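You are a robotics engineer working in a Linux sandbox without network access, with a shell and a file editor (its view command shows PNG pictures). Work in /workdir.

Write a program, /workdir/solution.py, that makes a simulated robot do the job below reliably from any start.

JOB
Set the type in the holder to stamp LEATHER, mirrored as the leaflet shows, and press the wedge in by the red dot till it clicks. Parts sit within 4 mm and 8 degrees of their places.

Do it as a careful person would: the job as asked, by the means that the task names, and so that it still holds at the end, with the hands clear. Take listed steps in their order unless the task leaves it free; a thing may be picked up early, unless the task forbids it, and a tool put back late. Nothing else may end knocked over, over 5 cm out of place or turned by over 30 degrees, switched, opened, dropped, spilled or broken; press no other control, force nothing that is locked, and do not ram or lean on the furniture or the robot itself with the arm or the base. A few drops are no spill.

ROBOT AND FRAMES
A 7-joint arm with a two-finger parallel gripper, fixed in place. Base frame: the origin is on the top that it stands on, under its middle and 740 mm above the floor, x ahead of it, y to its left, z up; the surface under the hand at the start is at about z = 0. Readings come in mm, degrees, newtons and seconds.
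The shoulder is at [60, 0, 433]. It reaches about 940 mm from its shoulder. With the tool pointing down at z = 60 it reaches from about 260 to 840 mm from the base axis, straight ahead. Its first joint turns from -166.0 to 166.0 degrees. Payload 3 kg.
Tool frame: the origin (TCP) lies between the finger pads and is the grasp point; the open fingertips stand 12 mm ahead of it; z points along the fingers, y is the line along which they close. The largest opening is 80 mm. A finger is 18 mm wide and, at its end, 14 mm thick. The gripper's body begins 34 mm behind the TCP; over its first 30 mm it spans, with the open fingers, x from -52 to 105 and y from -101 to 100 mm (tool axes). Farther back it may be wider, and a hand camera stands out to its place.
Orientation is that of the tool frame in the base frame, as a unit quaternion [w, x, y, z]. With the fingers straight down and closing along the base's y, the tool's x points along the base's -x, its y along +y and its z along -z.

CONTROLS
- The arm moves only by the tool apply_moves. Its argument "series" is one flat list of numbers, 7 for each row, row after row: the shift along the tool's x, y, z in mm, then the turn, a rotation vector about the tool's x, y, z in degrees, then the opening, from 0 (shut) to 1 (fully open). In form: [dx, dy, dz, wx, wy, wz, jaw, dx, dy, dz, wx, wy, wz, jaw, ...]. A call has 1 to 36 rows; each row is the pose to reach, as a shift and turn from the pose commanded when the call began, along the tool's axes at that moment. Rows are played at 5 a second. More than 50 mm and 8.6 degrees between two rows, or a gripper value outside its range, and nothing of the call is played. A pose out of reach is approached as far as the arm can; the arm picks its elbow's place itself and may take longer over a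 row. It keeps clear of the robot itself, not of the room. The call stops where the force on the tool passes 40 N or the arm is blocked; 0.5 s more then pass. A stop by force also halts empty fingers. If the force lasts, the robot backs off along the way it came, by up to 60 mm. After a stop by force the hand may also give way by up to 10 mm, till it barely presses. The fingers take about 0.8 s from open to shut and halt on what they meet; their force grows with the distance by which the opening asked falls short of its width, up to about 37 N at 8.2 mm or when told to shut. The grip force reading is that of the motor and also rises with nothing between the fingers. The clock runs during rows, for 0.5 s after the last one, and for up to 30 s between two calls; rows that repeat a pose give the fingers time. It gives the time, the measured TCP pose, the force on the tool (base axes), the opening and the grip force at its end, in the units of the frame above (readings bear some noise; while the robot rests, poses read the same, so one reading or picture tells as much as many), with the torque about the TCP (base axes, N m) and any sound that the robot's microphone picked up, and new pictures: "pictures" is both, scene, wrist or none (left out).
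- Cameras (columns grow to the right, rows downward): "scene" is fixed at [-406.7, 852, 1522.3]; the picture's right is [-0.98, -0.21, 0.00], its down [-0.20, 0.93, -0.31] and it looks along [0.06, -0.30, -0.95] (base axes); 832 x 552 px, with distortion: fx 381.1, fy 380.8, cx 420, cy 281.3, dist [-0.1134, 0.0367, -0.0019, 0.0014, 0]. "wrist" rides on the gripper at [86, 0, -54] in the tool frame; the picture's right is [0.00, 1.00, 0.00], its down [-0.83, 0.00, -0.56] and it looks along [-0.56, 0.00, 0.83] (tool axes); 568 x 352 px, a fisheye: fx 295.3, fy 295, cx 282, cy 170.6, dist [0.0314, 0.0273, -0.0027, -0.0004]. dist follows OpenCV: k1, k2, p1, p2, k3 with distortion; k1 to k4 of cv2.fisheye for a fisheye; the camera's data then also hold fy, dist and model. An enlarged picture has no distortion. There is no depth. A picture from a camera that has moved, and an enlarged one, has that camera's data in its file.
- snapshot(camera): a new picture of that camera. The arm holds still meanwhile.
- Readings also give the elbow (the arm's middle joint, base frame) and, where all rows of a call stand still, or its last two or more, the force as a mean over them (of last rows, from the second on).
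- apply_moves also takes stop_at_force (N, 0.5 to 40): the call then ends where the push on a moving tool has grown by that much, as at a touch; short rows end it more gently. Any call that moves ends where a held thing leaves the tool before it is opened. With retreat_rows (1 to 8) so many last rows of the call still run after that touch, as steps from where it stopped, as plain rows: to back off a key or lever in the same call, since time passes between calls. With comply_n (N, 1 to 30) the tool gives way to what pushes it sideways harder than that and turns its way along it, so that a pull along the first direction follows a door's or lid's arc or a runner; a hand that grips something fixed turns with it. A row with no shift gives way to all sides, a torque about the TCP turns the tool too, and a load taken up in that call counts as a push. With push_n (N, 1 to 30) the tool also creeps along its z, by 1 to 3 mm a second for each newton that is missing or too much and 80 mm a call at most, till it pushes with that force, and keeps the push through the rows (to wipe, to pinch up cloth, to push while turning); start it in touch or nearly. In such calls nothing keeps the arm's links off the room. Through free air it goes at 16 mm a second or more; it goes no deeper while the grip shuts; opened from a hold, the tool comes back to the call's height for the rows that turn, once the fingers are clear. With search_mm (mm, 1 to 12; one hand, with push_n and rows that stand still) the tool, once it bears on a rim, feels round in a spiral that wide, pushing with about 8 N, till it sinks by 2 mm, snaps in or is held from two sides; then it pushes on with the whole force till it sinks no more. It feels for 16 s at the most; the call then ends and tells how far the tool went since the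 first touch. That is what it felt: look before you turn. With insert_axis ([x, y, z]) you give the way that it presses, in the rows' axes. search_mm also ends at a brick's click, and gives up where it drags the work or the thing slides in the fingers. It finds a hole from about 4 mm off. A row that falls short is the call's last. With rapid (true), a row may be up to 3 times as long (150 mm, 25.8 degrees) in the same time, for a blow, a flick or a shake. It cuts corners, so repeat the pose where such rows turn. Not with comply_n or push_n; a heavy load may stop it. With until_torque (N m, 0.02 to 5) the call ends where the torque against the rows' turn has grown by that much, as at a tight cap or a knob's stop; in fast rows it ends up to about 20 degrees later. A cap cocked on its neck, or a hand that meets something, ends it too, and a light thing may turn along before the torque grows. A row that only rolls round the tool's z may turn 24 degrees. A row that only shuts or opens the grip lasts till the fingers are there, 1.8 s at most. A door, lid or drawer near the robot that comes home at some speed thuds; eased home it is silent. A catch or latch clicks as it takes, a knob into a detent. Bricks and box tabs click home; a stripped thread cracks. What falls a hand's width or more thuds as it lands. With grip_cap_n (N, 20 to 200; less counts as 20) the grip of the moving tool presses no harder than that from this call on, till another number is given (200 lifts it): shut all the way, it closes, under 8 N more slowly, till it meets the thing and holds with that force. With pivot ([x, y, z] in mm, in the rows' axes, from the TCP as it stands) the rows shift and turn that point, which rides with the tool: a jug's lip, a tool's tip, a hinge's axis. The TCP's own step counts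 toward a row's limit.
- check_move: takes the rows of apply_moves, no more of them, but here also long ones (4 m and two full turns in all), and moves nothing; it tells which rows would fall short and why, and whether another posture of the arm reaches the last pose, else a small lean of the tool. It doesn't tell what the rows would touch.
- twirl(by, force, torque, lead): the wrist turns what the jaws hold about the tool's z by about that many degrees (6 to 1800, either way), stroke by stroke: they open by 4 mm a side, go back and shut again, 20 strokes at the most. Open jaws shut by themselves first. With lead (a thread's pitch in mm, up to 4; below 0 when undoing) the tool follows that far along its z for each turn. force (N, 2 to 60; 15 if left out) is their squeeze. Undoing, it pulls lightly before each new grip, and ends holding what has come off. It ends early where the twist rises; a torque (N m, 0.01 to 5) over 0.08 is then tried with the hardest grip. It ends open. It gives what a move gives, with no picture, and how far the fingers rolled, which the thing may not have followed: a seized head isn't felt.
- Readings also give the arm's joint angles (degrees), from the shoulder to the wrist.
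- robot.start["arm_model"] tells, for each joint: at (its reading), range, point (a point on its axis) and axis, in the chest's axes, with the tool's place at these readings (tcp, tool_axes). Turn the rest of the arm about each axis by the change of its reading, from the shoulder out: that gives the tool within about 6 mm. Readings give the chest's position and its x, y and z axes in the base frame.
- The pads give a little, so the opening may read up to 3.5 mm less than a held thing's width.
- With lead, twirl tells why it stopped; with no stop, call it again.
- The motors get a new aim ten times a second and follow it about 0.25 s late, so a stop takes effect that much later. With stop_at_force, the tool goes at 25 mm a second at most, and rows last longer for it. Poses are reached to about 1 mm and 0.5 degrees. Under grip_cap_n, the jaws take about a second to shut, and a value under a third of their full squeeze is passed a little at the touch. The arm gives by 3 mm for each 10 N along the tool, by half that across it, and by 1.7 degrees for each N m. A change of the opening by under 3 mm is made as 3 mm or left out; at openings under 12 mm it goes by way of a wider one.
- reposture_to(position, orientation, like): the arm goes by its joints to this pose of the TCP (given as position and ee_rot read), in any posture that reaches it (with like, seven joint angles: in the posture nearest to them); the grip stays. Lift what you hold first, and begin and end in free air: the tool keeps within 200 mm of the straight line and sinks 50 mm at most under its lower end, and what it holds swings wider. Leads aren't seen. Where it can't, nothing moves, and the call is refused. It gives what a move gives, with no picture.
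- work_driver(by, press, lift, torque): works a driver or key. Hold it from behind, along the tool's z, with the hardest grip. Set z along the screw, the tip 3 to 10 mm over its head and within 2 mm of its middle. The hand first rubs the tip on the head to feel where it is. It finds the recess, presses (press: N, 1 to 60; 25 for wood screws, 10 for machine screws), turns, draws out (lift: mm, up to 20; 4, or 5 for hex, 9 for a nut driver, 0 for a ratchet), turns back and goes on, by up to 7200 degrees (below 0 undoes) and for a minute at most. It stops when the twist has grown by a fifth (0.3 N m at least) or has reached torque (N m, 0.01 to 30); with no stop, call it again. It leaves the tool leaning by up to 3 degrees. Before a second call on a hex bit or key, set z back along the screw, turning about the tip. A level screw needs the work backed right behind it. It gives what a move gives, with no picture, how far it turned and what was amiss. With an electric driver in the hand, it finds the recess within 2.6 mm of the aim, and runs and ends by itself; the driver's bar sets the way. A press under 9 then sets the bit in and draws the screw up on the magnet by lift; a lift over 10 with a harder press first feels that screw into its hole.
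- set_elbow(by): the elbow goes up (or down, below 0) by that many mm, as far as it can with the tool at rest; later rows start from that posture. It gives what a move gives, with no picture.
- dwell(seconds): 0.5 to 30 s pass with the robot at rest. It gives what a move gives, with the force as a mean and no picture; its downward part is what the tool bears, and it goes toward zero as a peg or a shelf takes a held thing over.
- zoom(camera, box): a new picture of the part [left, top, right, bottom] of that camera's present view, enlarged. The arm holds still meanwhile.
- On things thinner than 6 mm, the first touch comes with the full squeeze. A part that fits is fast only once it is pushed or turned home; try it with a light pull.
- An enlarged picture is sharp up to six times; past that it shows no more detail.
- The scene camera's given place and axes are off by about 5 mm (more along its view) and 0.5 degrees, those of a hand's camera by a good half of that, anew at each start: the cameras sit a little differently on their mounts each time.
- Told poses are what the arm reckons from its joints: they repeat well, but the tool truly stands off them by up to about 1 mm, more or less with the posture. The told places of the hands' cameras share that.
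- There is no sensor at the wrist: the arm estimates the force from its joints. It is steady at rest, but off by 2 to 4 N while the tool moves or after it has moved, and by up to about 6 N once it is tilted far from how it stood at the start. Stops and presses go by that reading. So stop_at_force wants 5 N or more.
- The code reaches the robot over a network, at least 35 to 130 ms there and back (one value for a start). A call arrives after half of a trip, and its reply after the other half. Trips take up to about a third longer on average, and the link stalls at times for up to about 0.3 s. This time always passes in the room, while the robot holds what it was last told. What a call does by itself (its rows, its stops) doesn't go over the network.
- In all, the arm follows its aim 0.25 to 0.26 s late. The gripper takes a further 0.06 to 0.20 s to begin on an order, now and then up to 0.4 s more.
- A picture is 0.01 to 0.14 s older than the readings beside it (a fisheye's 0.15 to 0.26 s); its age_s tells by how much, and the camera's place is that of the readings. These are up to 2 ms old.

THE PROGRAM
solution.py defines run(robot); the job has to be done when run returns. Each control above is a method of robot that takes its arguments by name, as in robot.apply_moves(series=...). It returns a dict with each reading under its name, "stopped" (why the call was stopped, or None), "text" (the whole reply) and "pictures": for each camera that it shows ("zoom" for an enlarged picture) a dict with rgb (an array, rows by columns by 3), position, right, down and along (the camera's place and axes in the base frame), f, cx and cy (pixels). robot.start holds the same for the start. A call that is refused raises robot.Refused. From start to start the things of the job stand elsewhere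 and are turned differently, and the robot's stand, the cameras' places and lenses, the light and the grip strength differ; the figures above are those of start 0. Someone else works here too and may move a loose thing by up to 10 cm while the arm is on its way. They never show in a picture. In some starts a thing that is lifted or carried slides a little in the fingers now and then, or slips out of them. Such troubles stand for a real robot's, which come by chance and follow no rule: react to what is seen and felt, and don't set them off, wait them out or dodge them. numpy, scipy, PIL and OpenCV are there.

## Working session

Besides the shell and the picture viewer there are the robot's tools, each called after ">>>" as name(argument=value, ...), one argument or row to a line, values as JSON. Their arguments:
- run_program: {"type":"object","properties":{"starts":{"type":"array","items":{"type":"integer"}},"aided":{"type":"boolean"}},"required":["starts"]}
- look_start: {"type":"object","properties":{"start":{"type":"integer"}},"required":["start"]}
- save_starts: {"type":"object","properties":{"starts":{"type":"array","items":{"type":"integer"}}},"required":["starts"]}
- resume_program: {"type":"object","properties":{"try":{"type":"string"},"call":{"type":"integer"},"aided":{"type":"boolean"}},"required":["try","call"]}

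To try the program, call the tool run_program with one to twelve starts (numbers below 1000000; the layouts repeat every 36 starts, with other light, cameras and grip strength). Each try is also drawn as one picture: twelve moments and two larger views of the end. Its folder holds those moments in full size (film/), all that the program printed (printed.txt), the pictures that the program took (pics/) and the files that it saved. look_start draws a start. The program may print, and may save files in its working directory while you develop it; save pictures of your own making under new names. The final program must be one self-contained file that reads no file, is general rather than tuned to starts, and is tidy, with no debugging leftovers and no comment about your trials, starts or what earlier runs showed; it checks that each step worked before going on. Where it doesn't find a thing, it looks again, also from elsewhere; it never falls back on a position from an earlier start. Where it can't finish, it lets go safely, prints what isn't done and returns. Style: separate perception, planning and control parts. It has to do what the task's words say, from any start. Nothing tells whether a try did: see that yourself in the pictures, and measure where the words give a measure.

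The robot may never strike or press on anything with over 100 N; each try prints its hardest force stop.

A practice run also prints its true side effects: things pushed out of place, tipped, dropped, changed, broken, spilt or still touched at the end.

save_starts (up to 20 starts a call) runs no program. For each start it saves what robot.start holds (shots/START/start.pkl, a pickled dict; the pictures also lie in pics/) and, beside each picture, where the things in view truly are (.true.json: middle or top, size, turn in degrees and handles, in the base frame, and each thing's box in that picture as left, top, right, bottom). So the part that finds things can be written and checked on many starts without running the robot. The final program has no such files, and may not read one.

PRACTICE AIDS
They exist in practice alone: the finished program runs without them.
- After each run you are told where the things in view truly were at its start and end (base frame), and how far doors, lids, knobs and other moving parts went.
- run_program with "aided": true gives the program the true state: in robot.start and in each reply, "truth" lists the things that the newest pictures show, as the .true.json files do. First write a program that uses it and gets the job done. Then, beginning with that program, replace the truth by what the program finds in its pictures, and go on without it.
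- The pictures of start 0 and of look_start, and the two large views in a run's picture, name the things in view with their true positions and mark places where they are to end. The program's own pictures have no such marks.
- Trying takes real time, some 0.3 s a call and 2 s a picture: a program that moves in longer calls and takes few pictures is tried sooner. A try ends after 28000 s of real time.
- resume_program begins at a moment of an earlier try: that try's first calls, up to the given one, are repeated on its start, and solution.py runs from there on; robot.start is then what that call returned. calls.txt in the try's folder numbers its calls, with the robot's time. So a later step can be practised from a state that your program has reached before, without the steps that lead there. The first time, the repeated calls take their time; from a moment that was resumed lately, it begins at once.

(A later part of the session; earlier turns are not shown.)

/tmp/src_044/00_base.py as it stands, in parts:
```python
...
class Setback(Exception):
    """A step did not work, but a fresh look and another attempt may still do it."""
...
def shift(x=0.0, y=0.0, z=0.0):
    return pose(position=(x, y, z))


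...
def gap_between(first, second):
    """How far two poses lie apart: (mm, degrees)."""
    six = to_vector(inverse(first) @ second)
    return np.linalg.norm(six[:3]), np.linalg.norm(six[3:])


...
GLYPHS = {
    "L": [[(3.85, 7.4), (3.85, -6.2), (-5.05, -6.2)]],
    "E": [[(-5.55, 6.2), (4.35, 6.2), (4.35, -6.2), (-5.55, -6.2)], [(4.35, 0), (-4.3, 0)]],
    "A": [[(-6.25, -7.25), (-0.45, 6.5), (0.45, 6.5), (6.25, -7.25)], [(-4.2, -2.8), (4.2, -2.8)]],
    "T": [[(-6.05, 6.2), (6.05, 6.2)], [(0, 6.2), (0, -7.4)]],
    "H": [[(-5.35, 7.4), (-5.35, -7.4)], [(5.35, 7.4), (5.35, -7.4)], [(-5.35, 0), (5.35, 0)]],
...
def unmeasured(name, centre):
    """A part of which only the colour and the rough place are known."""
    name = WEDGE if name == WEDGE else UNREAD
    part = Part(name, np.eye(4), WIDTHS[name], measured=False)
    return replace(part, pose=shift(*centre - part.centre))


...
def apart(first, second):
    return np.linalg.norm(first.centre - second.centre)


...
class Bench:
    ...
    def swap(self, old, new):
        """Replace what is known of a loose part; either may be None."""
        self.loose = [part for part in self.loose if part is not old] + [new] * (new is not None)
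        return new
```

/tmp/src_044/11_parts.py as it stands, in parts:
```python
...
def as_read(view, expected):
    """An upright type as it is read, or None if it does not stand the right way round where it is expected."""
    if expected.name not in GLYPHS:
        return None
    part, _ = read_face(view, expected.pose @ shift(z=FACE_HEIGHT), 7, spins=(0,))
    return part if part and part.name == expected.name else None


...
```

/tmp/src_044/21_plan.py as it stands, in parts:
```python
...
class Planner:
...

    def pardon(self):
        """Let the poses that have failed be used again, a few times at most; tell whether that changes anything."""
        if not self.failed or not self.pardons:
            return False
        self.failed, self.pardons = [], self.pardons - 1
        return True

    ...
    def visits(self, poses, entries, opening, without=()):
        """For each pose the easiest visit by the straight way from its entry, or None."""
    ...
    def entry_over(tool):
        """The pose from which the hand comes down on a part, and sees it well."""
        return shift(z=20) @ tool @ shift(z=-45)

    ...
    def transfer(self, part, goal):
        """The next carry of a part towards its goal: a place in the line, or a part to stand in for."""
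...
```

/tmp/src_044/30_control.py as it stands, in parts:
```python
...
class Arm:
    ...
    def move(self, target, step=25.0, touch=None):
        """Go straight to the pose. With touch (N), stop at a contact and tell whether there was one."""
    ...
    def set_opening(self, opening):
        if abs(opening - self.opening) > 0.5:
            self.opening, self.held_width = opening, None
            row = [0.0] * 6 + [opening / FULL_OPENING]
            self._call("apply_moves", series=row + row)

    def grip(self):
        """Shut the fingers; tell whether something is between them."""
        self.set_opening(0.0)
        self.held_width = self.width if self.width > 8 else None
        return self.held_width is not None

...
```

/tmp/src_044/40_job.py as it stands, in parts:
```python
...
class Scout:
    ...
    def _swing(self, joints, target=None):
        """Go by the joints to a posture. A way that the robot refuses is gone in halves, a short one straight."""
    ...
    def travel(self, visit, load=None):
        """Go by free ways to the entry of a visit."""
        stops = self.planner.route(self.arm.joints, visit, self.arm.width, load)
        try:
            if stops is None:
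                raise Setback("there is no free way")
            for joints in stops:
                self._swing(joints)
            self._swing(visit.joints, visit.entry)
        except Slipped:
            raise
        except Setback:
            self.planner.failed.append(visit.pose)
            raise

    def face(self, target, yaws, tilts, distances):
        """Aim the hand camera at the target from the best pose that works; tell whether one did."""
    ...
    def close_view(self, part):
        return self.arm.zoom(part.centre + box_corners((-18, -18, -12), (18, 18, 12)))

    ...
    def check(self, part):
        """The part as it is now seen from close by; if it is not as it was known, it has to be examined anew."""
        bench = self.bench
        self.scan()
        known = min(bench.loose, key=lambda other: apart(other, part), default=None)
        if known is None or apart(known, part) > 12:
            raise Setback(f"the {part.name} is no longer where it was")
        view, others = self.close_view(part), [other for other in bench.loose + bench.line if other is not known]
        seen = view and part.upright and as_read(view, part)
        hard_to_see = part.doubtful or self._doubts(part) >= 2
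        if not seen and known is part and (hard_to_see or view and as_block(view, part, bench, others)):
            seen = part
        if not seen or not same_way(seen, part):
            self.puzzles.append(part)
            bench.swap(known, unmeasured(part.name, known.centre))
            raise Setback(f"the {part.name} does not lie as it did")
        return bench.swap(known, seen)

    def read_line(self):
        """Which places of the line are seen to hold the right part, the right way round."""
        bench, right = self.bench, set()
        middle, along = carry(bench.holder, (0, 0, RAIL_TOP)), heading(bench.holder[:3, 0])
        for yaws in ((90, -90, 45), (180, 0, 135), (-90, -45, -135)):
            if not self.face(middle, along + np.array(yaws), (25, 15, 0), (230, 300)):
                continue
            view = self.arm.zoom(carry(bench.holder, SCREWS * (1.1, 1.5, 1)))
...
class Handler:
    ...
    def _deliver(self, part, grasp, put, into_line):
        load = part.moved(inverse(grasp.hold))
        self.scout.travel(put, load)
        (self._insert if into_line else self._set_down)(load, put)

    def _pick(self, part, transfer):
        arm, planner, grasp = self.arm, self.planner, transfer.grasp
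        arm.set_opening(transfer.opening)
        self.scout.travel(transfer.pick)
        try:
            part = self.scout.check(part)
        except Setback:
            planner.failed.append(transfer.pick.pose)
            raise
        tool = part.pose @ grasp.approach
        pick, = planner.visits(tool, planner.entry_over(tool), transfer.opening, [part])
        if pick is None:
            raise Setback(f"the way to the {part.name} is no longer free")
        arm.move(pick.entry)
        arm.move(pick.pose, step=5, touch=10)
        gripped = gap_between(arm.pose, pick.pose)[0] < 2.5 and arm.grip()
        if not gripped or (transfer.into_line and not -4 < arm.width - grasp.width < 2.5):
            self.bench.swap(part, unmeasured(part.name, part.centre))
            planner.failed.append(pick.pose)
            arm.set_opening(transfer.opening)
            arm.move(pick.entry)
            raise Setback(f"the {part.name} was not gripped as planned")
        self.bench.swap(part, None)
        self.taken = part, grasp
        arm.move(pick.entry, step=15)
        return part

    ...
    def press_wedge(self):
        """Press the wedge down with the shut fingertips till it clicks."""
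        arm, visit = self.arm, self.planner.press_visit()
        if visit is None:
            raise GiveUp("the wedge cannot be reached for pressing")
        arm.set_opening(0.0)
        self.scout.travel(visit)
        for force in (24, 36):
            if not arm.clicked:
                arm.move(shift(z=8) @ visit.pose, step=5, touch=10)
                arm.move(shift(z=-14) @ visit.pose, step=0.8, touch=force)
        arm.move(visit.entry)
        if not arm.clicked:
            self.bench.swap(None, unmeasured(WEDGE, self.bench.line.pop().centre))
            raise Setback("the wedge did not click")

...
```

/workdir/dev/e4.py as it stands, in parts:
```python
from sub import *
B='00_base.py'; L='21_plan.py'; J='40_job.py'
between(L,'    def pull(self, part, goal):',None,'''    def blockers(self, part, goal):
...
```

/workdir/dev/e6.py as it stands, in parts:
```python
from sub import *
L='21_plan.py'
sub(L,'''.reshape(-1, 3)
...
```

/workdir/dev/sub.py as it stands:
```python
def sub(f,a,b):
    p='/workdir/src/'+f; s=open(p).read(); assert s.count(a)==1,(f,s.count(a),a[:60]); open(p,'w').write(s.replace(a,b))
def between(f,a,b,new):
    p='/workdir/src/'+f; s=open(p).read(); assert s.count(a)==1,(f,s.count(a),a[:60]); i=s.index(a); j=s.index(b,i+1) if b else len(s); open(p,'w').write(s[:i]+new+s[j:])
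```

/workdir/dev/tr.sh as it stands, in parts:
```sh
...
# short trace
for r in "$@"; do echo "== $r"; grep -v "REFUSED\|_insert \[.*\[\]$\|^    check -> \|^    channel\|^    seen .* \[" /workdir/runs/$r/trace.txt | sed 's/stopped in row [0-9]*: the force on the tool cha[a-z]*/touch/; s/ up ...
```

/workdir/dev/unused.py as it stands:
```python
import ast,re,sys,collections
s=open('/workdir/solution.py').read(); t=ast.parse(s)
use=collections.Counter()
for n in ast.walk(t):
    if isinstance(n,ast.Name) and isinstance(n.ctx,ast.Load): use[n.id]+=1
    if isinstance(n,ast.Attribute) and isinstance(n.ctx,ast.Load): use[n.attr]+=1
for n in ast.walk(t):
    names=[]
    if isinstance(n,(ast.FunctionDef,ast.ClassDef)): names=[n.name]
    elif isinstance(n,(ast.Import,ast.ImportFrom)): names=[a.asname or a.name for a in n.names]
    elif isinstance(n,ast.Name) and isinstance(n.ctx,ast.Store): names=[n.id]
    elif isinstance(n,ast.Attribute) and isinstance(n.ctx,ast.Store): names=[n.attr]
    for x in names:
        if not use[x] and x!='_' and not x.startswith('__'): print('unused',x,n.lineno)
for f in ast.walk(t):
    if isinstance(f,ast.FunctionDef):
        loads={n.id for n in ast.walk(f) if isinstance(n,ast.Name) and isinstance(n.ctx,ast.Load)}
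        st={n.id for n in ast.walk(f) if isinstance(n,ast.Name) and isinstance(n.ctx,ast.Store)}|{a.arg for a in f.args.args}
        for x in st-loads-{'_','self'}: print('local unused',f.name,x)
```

View /workdir/pics/m.png

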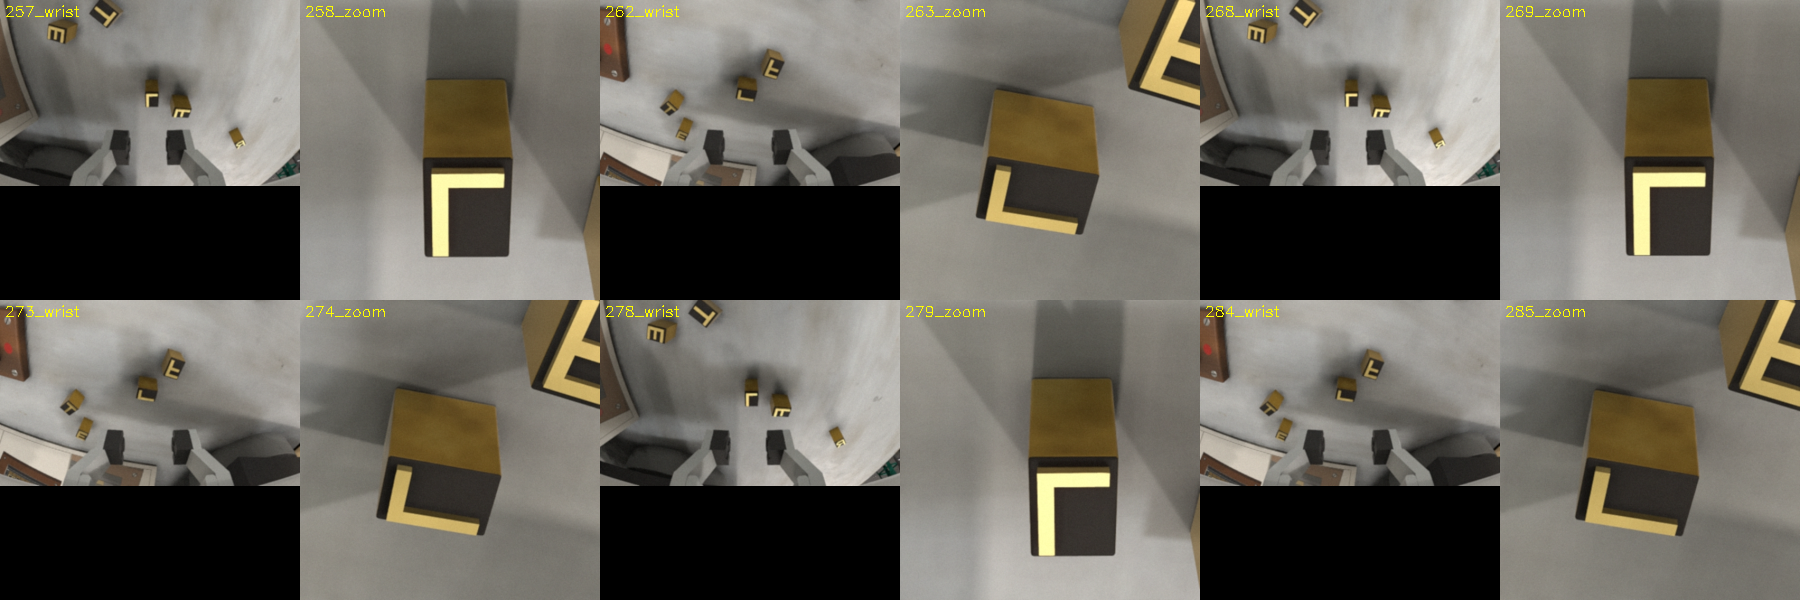

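```bash
cd /workdir/dev && ls ../runs/045_start190 2>&1 | head; python3 - <<'EOF'
from sub import *
sub('21_plan.py','''    def pardon(self):
''','''    @contextlib.contextmanager
    def trying(self, visit, faults=Setback):
        """Keep a visit out of later plans if one of these faults comes up on it; a slip is not held against it."""
        try:
            yield
        except faults as fault:
            if not isinstance(fault, Slipped):
                self.failed.append(visit.pose)
            raise

    def pardon(self):
''')
sub('40_job.py','''        try:
            if stops is None:
                raise Setback("there is no free way")
            for joints in stops:
                self._swing(joints)
            self._swing(visit.joints, visit.entry)
        except Slipped:
            raise
        except Setback:
            self.planner.failed.append(visit.pose)
            raise
''','''        with self.planner.trying(visit):
            if stops is None:
                raise Setback("there is no free way")
            for joints in stops:
                self._swing(joints)
            self._swing(visit.joints, visit.entry)
''')
sub('40_job.py','''            raise Setback(f"the {part.name} does not lie as it did")
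        return bench.swap(known, seen)
''','''            raise Setback(f"the {part.name} does not lie as it did")
        self._read_anew([other for other in bench.loose if other in others and apart(other, seen) < 55])
        return bench.swap(known, seen)

    def _read_anew(self, neighbours):
        """Measure standing type from where the hand is, so that the gaps to a part measured from there are true."""
        for part in neighbours:
            view = part.upright and part.name in GLYPHS and self.close_view(part)
            self.bench.swap(part, view and as_read(view, part) or part)
''')
sub('40_job.py','''        (self._insert if into_line else self._set_down)(load, put)
''','''        with self.planner.trying(put, (OutOfReach, Refusal)):
            (self._insert if into_line else self._set_down)(load, put)
''')
between('40_job.py','''        try:
            part = self.scout.check(part)''','''        self.bench.swap(part, None)
        self.taken''','''        with planner.trying(transfer.pick):
            part = self.scout.check(part)
            tool = part.pose @ grasp.approach
            pick, = planner.visits(tool, planner.entry_over(tool), transfer.opening, [part])
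            if pick is None:
                raise Setback(f"the way to the {part.name} is no longer free")
        with planner.trying(pick):
            arm.move(pick.entry)
            arm.move(pick.pose, step=5, touch=10)
            gripped = gap_between(arm.pose, pick.pose)[0] < 2.5 and arm.grip()
            if not gripped or (transfer.into_line and not -4 < arm.width - grasp.width < 2.5):
                self.bench.swap(part, unmeasured(part.name, part.centre))
                arm.set_opening(transfer.opening)
                arm.move(pick.entry)
                raise Setback(f"the {part.name} was not gripped as planned")
''')
sub('40_job.py','''        for force in (24, 36):
            if not arm.clicked:
                arm.move(shift(z=8) @ visit.pose, step=5, touch=10)
                arm.move(shift(z=-14) @ visit.pose, step=0.8, touch=force)
        arm.move(visit.entry)
''','''        with self.planner.trying(visit, (OutOfReach, Refusal)):
            for force in (24, 36):
                if not arm.clicked:
                    arm.move(shift(z=8) @ visit.pose, step=5, touch=10)
                    arm.move(shift(z=-14) @ visit.pose, step=0.8, touch=force)
        arm.move(visit.entry)
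''')
EOF
cd ..; diff -r /tmp/src_044 src; dev/mk.sh
```

```text
ls: cannot access '../runs/045_start190': No such file or directory
diff -r /tmp/src_044/21_plan.py src/21_plan.py
171a172,181
>     @contextlib.contextmanager
>     def trying(self, visit, faults=Setback):
>         """Keep a visit out of later plans if one of these faults comes up on it; a slip is not held against it."""
>         try:
>             yield
>         except faults as fault:
>             if not isinstance(fault, Slipped):
>                 self.failed.append(visit.pose)
>             raise
> 
diff -r /tmp/src_044/40_job.py src/40_job.py
32c32
<         try:
---
>         with self.planner.trying(visit):
38,42d37
<         except Slipped:
<             raise
<         except Setback:
<             self.planner.failed.append(visit.pose)
<             raise
218a214
>         self._read_anew([other for other in bench.loose if other in others and apart(other, seen) < 55])
220a217,222
>     def _read_anew(self, neighbours):
>         """Measure standing type from where the hand is, so that the gaps to a part measured from there are true."""
>         for part in neighbours:
>             view = part.upright and part.name in GLYPHS and self.close_view(part)
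>             self.bench.swap(part, view and as_read(view, part) or part)
> 
273c275,276
<         (self._insert if into_line else self._set_down)(load, put)
---
>         with self.planner.trying(put, (OutOfReach, Refusal)):
>             (self._insert if into_line else self._set_down)(load, put)
279c282
<         try:
---
>         with planner.trying(transfer.pick):
281,294c284,288
<         except Setback:
<             planner.failed.append(transfer.pick.pose)
<             raise
<         tool = part.pose @ grasp.approach
<         pick, = planner.visits(tool, planner.entry_over(tool), transfer.opening, [part])
<         if pick is None:
<             raise Setback(f"the way to the {part.name} is no longer free")
<         arm.move(pick.entry)
<         arm.move(pick.pose, step=5, touch=10)
<         gripped = gap_between(arm.pose, pick.pose)[0] < 2.5 and arm.grip()
<         if not gripped or (transfer.into_line and not -4 < arm.width - grasp.width < 2.5):
<             self.bench.swap(part, unmeasured(part.name, part.centre))
<             planner.failed.append(pick.pose)
<             arm.set_opening(transfer.opening)
---
>             tool = part.pose @ grasp.approach
>             pick, = planner.visits(tool, planner.entry_over(tool), transfer.opening, [part])
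>             if pick is None:
>                 raise Setback(f"the way to the {part.name} is no longer free")
>         with planner.trying(pick):
296c290,296
<             raise Setback(f"the {part.name} was not gripped as planned")
---
>             arm.move(pick.pose, step=5, touch=10)
>             gripped = gap_between(arm.pose, pick.pose)[0] < 2.5 and arm.grip()
>             if not gripped or (transfer.into_line and not -4 < arm.width - grasp.width < 2.5):
>                 self.bench.swap(part, unmeasured(part.name, part.centre))
>                 arm.set_opening(transfer.opening)
>                 arm.move(pick.entry)
>                 raise Setback(f"the {part.name} was not gripped as planned")
377,380c377,381
<         for force in (24, 36):
<             if not arm.clicked:
<                 arm.move(shift(z=8) @ visit.pose, step=5, touch=10)
<                 arm.move(shift(z=-14) @ visit.pose, step=0.8, touch=force)
---
>         with self.planner.trying(visit, (OutOfReach, Refusal)):
>             for force in (24, 36):
>                 if not arm.clicked:
>                     arm.move(shift(z=8) @ visit.pose, step=5, touch=10)
>                     arm.move(shift(z=-14) @ visit.pose, step=0.8, touch=force)
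```

>>> run_program(
  starts=[195,187,193,206,190,159],
)

```text
start 195: the program ran to its end; ended at 624 s after 404 calls; force stops 0; side effects: none; picture: runs/048_start195/film.png
truly, at the start (base frame, mm): letter l type middle [240.0, -144.0, 12.0], turned 94.0 degrees; letter e type middle [300.0, -63.0, 12.0], turned -17.0 degrees; letter a type middle [654.0, -168.0, 12.0], turned 178.0 degrees; letter t type middle [314.0, -104.0, 12.0], turned 140.0 degrees; letter h type middle [840.0, -265.0, 12.0], turned 86.0 degrees; letter e type middle [609.0, -211.0, 12.0], turned -105.0 degrees; letter r type middle [169.0, -273.0, 12.0], turned -49.0 degrees; locking wedge middle [642.0, 28.0, 8.0], turned 119.0 degrees; letter f type middle [225.0, -175.0, 12.0], turned -3.0 degrees; stamp leaflet middle [392.0, 102.0, 133.0], turned -1.0 degrees; letter p type middle [655.0, -105.0, 12.0], turned 5.0 degrees; letter k type middle [725.0, -175.0, 12.0], turned -6.0 degrees
truly, at the end (base frame, mm): letter l type middle [528.0, -155.0, 36.0], turned 0.0 degrees; letter e type middle [515.0, -155.0, 36.0], turned 0.0 degrees; letter a type middle [500.0, -155.0, 36.0], turned 0.0 degrees; letter t type middle [485.0, -155.0, 36.0], turned 0.0 degrees; letter h type middle [470.0, -155.0, 36.0], turned 0.0 degrees; letter e type middle [455.0, -155.0, 36.0], turned 1.0 degrees; letter r type middle [441.0, -155.0, 36.0], turned 0.0 degrees; locking wedge middle [424.0, -155.0, 35.0], turned 0.0 degrees; letter p type middle [655.0, -105.0, 12.0], turned 5.0 degrees; stamp leaflet middle [392.0, 102.0, 133.0], turned -1.0 degrees; letter k type middle [725.0, -175.0, 12.0], turned -6.0 degrees; letter f type middle [225.0,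 -175.0, 12.0], turned -3.0 degrees
Done: the line is set for LEATHER, mirrored, and the wedge has clicked.
calls 404 pics 107 t 624.0 cpu 60 setbacks 2 slips 2 refusals 1

start 187: the program ran to its end; ended at 498 s after 322 calls; force stops 0; side effects: none; picture: runs/048_start187/film.png
truly, at the start (base frame, mm): letter l type middle [256.0, 82.0, 12.0], turned 62.0 degrees; letter e type middle [399.0, -76.0, 12.0], turned -77.0 degrees; letter a type middle [787.0, -296.0, 12.0], turned 115.0 degrees; letter t type middle [469.0, 61.0, 12.0], turned 55.0 degrees; letter h type middle [513.0, -500.0, 12.0], turned -173.0 degrees; letter e type middle [658.0, -202.0, 12.0], turned -161.0 degrees; letter r type middle [340.0, 37.0, 12.0], turned -131.0 degrees; locking wedge middle [592.0, -345.0, 8.0], turned -126.0 degrees; letter p type middle [672.0, -254.0, 12.0], turned -40.0 degrees; letter k type middle [672.0, -353.0, 12.0], turned -51.0 degrees; letter f type middle [318.0, 0.0, 12.0], turned -48.0 degrees; stamp leaflet middle [685.0, 66.0, 133.0], turned -47.0 degrees
truly, at the end (base frame, mm): letter l type middle [547.0, -200.0, 36.0], turned -45.0 degrees; letter e type middle [495.0, -149.0, 36.0], turned -45.0 degrees; letter a type middle [527.0, -180.0, 36.0], turned -45.0 degrees; letter t type middle [516.0, -169.0, 36.0], turned -45.0 degrees; letter h type middle [505.0, -159.0, 36.0], turned 135.0 degrees; letter e type middle [538.0, -191.0, 36.0], turned -45.0 degrees; letter r type middle [485.0, -138.0, 36.0], turned -45.0 degrees; locking wedge middle [473.0, -126.0, 35.0], turned -45.0 degrees; letter p type middle [672.0, -254.0, 12.0], turned -40.0 degrees; stamp leaflet middle [685.0, 66.0, 133.0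], turned -47.0 degrees; letter f type middle [318.0, 0.0, 12.0], turned -48.0 degrees; letter k type middle [672.0, -353.0, 12.0], turned -51.0 degrees
Done: the line is set for LEATHER, mirrored, and the wedge has clicked.
calls 322 pics 83 t 498.1 cpu 49 setbacks 0 slips 0 refusals 0

start 193: the program ran to its end; ended at 442 s after 296 calls; force stops 0; side effects: none; picture: runs/048_start193/film.png
truly, at the start (base frame, mm): letter l type middle [162.0, -285.0, 12.0], turned 102.0 degrees; letter e type middle [148.0, -196.0, 12.0], turned 54.0 degrees; letter a type middle [489.0, -589.0, 12.0], turned -94.0 degrees; letter t type middle [213.0, -264.0, 12.0], turned 180.0 degrees; letter h type middle [422.0, -737.0, 12.0], turned 60.0 degrees; letter e type middle [486.0, -529.0, 12.0], turned 78.0 degrees; locking wedge middle [565.0, -408.0, 8.0], turned 146.0 degrees; stamp leaflet middle [395.0, -138.0, 133.0], turned -50.0 degrees; letter p type middle [460.0, -467.0, 12.0], turned -40.0 degrees; letter k type middle [460.0, -566.0, 12.0], turned -51.0 degrees; letter f type middle [106.0, -212.0, 12.0], turned -48.0 degrees
truly, at the end (base frame, mm): letter l type middle [335.0, -412.0, 36.0], turned -45.0 degrees; letter e type middle [283.0, -361.0, 36.0], turned -45.0 degrees; letter a type middle [315.0, -393.0, 36.0], turned -45.0 degrees; letter t type middle [304.0, -381.0, 36.0], turned -45.0 degrees; letter h type middle [293.0, -371.0, 36.0], turned 135.0 degrees; letter e type middle [325.0, -403.0, 36.0], turned -45.0 degrees; letter r type middle [273.0, -350.0, 36.0], turned -45.0 degrees; locking wedge middle [261.0, -339.0, 35.0], turned -45.0 degrees; letter p type middle [460.0, -467.0, 12.0], turned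 -40.0 degrees; stamp leaflet middle [395.0, -138.0, 133.0], turned -50.0 degrees; letter k type middle [460.0, -566.0, 12.0], turned -51.0 degrees; letter f type middle [106.0, -212.0, 12.0], turned -48.0 degrees
Done: the line is set for LEATHER, mirrored, and the wedge has clicked.
calls 296 pics 75 t 442.3 cpu 32 setbacks 0 slips 0 refusals 0

start 206: the program ran to its end; ended at 526 s after 351 calls; force stops 0; side effects: none; picture: runs/048_start206/film.png
truly, at the start (base frame, mm): letter l type middle [356.0, 227.0, 12.0], turned 29.0 degrees; letter e type middle [481.0, 67.0, 12.0], turned -167.0 degrees; letter a type middle [516.0, -286.0, 12.0], turned 128.0 degrees; letter t type middle [191.0, 57.0, 12.0], turned -19.0 degrees; letter h type middle [694.0, -294.0, 12.0], turned 105.0 degrees; letter e type middle [461.0, -143.0, 12.0], turned -87.0 degrees; letter r type middle [252.0, 280.0, 12.0], turned -31.0 degrees; locking wedge middle [584.0, -313.0, 8.0], turned 2.0 degrees; stamp leaflet middle [599.0, 193.0, 133.0], turned -48.0 degrees; letter p type middle [530.0, -113.0, 12.0], turned -40.0 degrees; letter k type middle [530.0, -212.0, 12.0], turned -51.0 degrees; letter f type middle [177.0, 141.0, 12.0], turned -48.0 degrees
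truly, at the end (base frame, mm): letter l type middle [405.0, -59.0, 36.0], turned -45.0 degrees; letter e type middle [396.0, -49.0, 36.0], turned -45.0 degrees; letter a type middle [385.0, -39.0, 36.0], turned -45.0 degrees; letter t type middle [375.0, -28.0, 36.0], turned -45.0 degrees; letter h type middle [364.0, -17.0, 36.0], turned 135.0 degrees; letter e type middle [353.0, -7.0, 36.0], turned -45.0 degrees; letter r type middle [344.0, 3.0, 36.0], turned -45.0 degrees; locking wedge middle [331.0, 15.0, 35.0], turned 135.0 degrees; letter p type middle [530.0, -113.0, 12.0], turned -40.0 degrees; letter f type middle [177.0, 141.0, 12.0], turned -48.0 degrees; stamp leaflet middle [599.0, 193.0, 133.0], turned -48.0 degrees; letter k type middle [530.0, -212.0, 12.0], turned -51.0 degrees
Done: the line is set for LEATHER, mirrored, and the wedge has clicked.
calls 351 pics 93 t 525.8 cpu 48 setbacks 3 slips 3 refusals 0

start 190: the simulator could not run this start; take another

start 159: the program ran to its end; ended at 476 s after 313 calls; force stops 0; side effects: none; picture: runs/048_start159/film.png
truly, at the start (base frame, mm): letter l type middle [240.0, -144.0, 12.0], turned 94.0 degrees; letter e type middle [300.0, -63.0, 12.0], turned -17.0 degrees; letter a type middle [654.0, -168.0, 12.0], turned 178.0 degrees; letter t type middle [314.0, -104.0, 12.0], turned 140.0 degrees; letter h type middle [840.0, -265.0, 12.0], turned 86.0 degrees; letter e type middle [609.0, -211.0, 12.0], turned -105.0 degrees; letter r type middle [169.0, -273.0, 12.0], turned -49.0 degrees; locking wedge middle [642.0, 28.0, 8.0], turned 119.0 degrees; stamp leaflet middle [392.0, 102.0, 133.0], turned -1.0 degrees; letter p type middle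 [655.0, -105.0, 12.0], turned 5.0 degrees; letter k type middle [725.0, -175.0, 12.0], turned -6.0 degrees; letter f type middle [225.0, -175.0, 12.0], turned -3.0 degrees
truly, at the end (base frame, mm): letter l type middle [528.0, -155.0, 36.0], turned 0.0 degrees; letter e type middle [455.0, -155.0, 36.0], turned 0.0 degrees; letter a type middle [500.0, -155.0, 36.0], turned 0.0 degrees; letter t type middle [485.0, -155.0, 36.0], turned 0.0 degrees; letter h type middle [470.0, -155.0, 36.0], turned 0.0 degrees; letter e type middle [515.0, -155.0, 36.0], turned 0.0 degrees; letter r type middle [441.0, -155.0, 36.0], turned 0.0 degrees; locking wedge middle [424.0, -155.0, 35.0], turned 0.0 degrees; letter p type middle [655.0, -105.0, 12.0], turned 5.0 degrees; stamp leaflet middle [392.0, 102.0, 133.0], turned -1.0 degrees; letter f type middle [225.0, -175.0, 12.0], turned -3.0 degrees; letter k type middle [725.0, -175.0, 12.0], turned -6.0 degrees
Done: the line is set for LEATHER, mirrored, and the wedge has clicked.
calls 313 pics 76 t 476.4 cpu 52 setbacks 0 slips 0 refusals 0
```

```bash
cd /workdir; for s in 195 187 193 206 190 159; do echo "== $s"; grep -v "REFUSED\|_insert \[\|_feel_for\|^    channel\|^    seen .* \[\|press_wedge \[\|_set_down" runs/048_start$s/trace.txt | sed 's/ up\[0 0 1\]//g; s/  */ /g' | grep "carry\|Trying\|Done\|Not fin\|calls\|unload" | cut -c1-150; done
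```

```text
== 195
#41 t=55 carry L[ 240 -142 12] yaw94 table tilt -0->-0 cost 9.1 to [ 308. -262.8 16.1]
#57 t=89 carry L[ 311 -260 11] yaw-40 LINE tilt -0->-0 cost 1.3 to [ 524.9 -153.4 46.5]
#78 t=117 carry E[ 610 -209 12] yaw-104 LINE tilt -0->-0 cost 2.0 to [ 512.4 -153.4 46.5]
Trying again: the part slipped out of the fingers.
#97 t=139 carry E[300 -61 12] yaw-16 table tilt -0->-0 cost 8.5 to [ 310.6 -259.8 16.1]
#114 t=172 carry E[ 311 -260 11] yaw-40 LINE tilt -0->-0 cost 1.3 to [ 512.4 -153.4 46.5]
#135 t=202 carry A[ 654 -165 12] yaw178 LINE tilt -0->-0 cost 2.7 to [ 498.9 -153.5 46.5]
#158 t=237 carry T[ 314 -103 12] yaw140 LINE tilt -0->-0 cost 3.9 to [ 482.4 -153.6 46.5]
Trying again: the part slipped out of the fingers.
#177 t=261 carry T[ 411 -147 44] yaw59 LINE tilt -0->-0 cost 1.6 to [ 482.4 -153.6 46.5]
#204 t=296 carry H[ 841 -262 12] yaw-94 table tilt -20->-20 cost 9.5 to [ 563.8 -257.1 17. ]
#218 t=324 carry H[ 566 -258 11] yaw-120 LINE tilt -0->-0 cost 1.7 to [ 467.9 -153.7 46.5]
#247 t=362 carry unrea[ 592 -169 6] up[1 0 0] yaw-2 table tilt -0->-0 cost 12.2 to [ 310.6 -259.8 14.2]
#272 t=405 carry E[ 310 -260 7] up[1 0 0] yaw13 table tilt 49->-35 cost 6.1 to [ 322.9 -259.8 20.4]
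#288 t=442 carry E[ 311 -260 12] yaw0 lean6 LINE tilt -6->-0 cost 1.6 to [ 452.4 -153.8 46.5]
#309 t=471 carry R[ 170 -272 12] yaw-48 LINE tilt -0->-0 cost 2.3 to [ 438.9 -153.9 46.5]
#354 t=545 carry wedge[641 29 8] up[1 0 0] yaw-61 table tilt -35->55 cost 5.3 to [ 321.1 -259.8 20. ]
#377 t=585 carry wedge[ 310 -259 10] yaw0 LINE tilt -0->-0 cost 1.2 to [ 421.4 -154. 46.5]
Done: the line is set for LEATHER, mirrored, and the wedge has clicked.
calls 404 pics 107 t 624.0 cpu 60 setbacks 2 slips 2 refusals 1
== 187
#45 t=59 carry L[255 83 12] yaw62 table tilt -0->-0 cost 7.7 to [ 413.4 -257.6 16.1]
#60 t=90 carry L[ 413 -258 12] yaw-60 LINE tilt -0->-0 cost 1.2 to [ 544.2 -197.4 46.5]
#81 t=117 carry E[ 656 -201 12] yaw-161 LINE tilt -0->-0 cost 2.2 to [ 535.3 -188.6 46.5]
#103 t=147 carry A[ 784 -295 11] yaw115 table tilt -0->-0 cost 8.0 to [ 477. -321.2 16.2]
#117 t=177 carry A[ 477 -321 12] yaw-40 LINE tilt -0->-0 cost 1.2 to [ 525.8 -179.1 46.5]
#138 t=205 carry T[467 62 12] yaw54 LINE tilt -0->-0 cost 1.7 to [ 514.1 -167.4 46.5]
#159 t=233 carry H[ 512 -499 12] yaw7 LINE tilt -0->-0 cost 1.8 to [ 503.8 -157.1 46.5]
#181 t=261 carry E[398 -75 12] yaw-77 LINE tilt -0->-0 cost 1.4 to [ 492.9 -146.2 46.5]
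#202 t=287 carry R[339 38 12] yaw-131 LINE tilt -0->-0 cost 3.5 to [ 483.3 -136.6 46.5]
#241 t=349 carry wedge[ 591 -345 8] up[1 0 0] yaw53 table tilt -0->-0 cost 11.1 to [ 498.2 -342.4 14.5]
#268 t=409 carry wedge[ 499 -343 8] up[1 0 0] yaw30 table tilt 49->-35 cost 5.4 to [ 496.1 -338.9 20.4]
#291 t=452 carry wedge[ 490 -332 10] yaw140 LINE tilt -0->-0 cost 1.3 to [ 471. -124.3 46.5]
Done: the line is set for LEATHER, mirrored, and the wedge has clicked.
calls 322 pics 83 t 498.1 cpu 49 setbacks 0 slips 0 refusals 0
== 193
#46 t=65 carry L[ 163 -285 12] yaw102 LINE tilt -0->-0 cost 3.1 to [ 333.3 -410.2 46.5]
#67 t=98 carry E[ 488 -529 12] yaw78 LINE tilt -0->-0 cost 2.2 to [ 324.4 -401.4 46.5]
#90 t=130 carry A[ 491 -589 12] yaw-94 LINE tilt -0->-0 cost 2.6 to [ 314.9 -391.8 46.5]
#113 t=160 carry T[ 215 -264 12] yaw180 LINE tilt -0->-0 cost 2.8 to [ 303.3 -380.1 46.5]
#134 t=190 carry H[ 423 -737 12] yaw60 table tilt -20->-20 cost 10.3 to [ 249. -524.2 16.9]
#149 t=220 carry H[ 255 -523 12] yaw100 LINE tilt -0->-0 cost 1.2 to [ 293.1 -369.8 46.5]
#170 t=249 carry E[ 150 -196 12] yaw54 table tilt -0->-0 cost 7.8 to [ 255.1 -523.1 16.1]
#186 t=280 carry E[ 255 -523 11] yaw-60 LINE tilt -0->-0 cost 1.3 to [ 282.2 -358.8 46.5]
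#207 t=307 carry R[ 19 -241 12] yaw-2 LINE tilt -0->-0 cost 3.7 to [ 272.6 -349.2 46.5]
#245 t=359 carry wedge[ 566 -407 8] up[1 0 0] yaw-34 table tilt -28->55 cost 7.8 to [ 328.6 -565.8 22. ]
#268 t=398 carry wedge[ 323 -565 10] yaw1 LINE tilt -0->-0 cost 1.5 to [ 260.3 -336.8 46.5]
Done: the line is set for LEATHER, mirrored, and the wedge has clicked.
calls 296 pics 75 t 442.3 cpu 32 setbacks 0 slips 0 refusals 0
== 206
#49 t=68 carry L[356 228 12] yaw29 LINE tilt -0->-0 cost 1.5 to [403.4 -56.3 46.5]
#70 t=98 carry E[482 69 12] yaw-167 LINE tilt -0->-0 cost 2.4 to [394.6 -47.4 46.5]
Trying again: the part slipped out of the fingers.
#87 t=115 carry E[489 73 12] yaw-164 LINE tilt -0->-0 cost 2.4 to [394.6 -47.4 46.5]
#108 t=146 carry A[ 517 -286 12] yaw128 LINE tilt -0->-0 cost 2.6 to [385. -37.9 46.5]
Trying again: the part slipped out of the fingers.
#122 t=164 carry A[ 521 -283 12] yaw122 LINE tilt -0->-0 cost 2.7 to [385. -37.9 46.5]
#144 t=195 carry T[191 59 12] yaw-19 table tilt 50->50 cost 10.8 to [505.1 12.4 20.6]
Trying again: the part slipped out of the fingers.
#181 t=257 carry T[234 61 7] up[-1 0 0] yaw12 table tilt -35->55 cost 6.4 to [408.2 116.5 20. ]
#197 t=296 carry T[410 128 11] yaw80 LINE tilt -0->-0 cost 2.2 to [373.3 -26.3 46.5]
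#219 t=327 carry H[ 695 -295 11] yaw105 LINE tilt -0->-0 cost 2.3 to [363. -16. 46.5]
#242 t=359 carry E[ 462 -142 12] yaw-88 LINE tilt -0->-0 cost 2.0 to [352.1 -5.1 46.5]
#264 t=387 carry R[253 283 12] yaw-31 LINE tilt -0->-0 cost 2.6 to [342.5 4.5 46.5]
#296 t=428 carry wedge[ 584 -314 8] up[1 0 0] yaw-179 table tilt -28->55 cost 6.5 to [ 590. -293. 22.]
#323 t=478 carry wedge[ 583 -295 10] yaw20 LINE tilt -0->-0 cost 3.8 to [330.1 16.8 46.5]
Done: the line is set for LEATHER, mirrored, and the wedge has clicked.
calls 351 pics 93 t 525.8 cpu 48 setbacks 3 slips 3 refusals 0
== 190
== 159
#41 t=52 carry L[ 240 -144 12] yaw94 table tilt -0->-0 cost 9.0 to [ 307.5 -262.4 16.1]
#57 t=84 carry L[ 310 -259 11] yaw-40 LINE tilt -0->-0 cost 1.3 to [ 525.2 -154.7 46.5]
#78 t=111 carry E[ 610 -211 11] yaw-105 LINE tilt -0->-0 cost 2.0 to [ 512.7 -154.6 46.5]
#99 t=140 carry A[ 654 -167 12] yaw178 LINE tilt -0->-0 cost 2.7 to [ 499.2 -154.6 46.5]
#121 t=173 carry T[ 314 -104 12] yaw140 LINE tilt -0->-0 cost 3.9 to [ 482.7 -154.6 46.5]
#143 t=202 carry H[ 840 -264 12] yaw86 table tilt -20->-20 cost 9.5 to [ 563.3 -258.7 17. ]
#157 t=230 carry H[ 565 -260 11] yaw60 LINE tilt -0->-0 cost 1.7 to [ 468.2 -154.6 46.5]
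#178 t=257 carry E[299 -62 12] yaw-17 table tilt -0->-0 cost 8.0 to [ 310.1 -259.4 20.5]
#192 t=285 carry E[ 310 -259 11] yaw-40 LINE tilt -0->-0 cost 1.2 to [ 452.7 -154.6 46.5]
#213 t=314 carry R[ 169 -273 12] yaw-48 LINE tilt -0->-0 cost 2.3 to [ 439.2 -154.5 46.5]
#262 t=396 carry wedge[642 29 8] up[1 0 0] yaw-61 table tilt -35->55 cost 5.3 to [ 320.6 -259.4 20. ]
#286 t=439 carry wedge[ 311 -259 10] yaw0 LINE tilt -0->-0 cost 1.2 to [ 421.7 -154.5 46.5]
Done: the line is set for LEATHER, mirrored, and the wedge has clicked.
calls 313 pics 76 t 476.4 cpu 52 setbacks 0 slips 0 refusals 0grep: runs/048_start190/trace.txt: No such file or directory
```

```bash
cd /workdir && cat src/*.py > solution.py && md5sum solution.py && wc -l solution.py && awk 'length>120' solution.py; python3 dev/unused.py; python3 -c "import ast;ast.parse(open('solution.py').read())"; grep -n "open(\|truth\|TRUE\|pickle\|builtins\|trace" solution.py; cp solution.py /tmp/final_049.py; rm -rf /tmp/src_049; cp -r src /tmp/src_049
```

```text
5d52d6fc70f3e210104f06833895655d  solution.py
2136 solution.py
```

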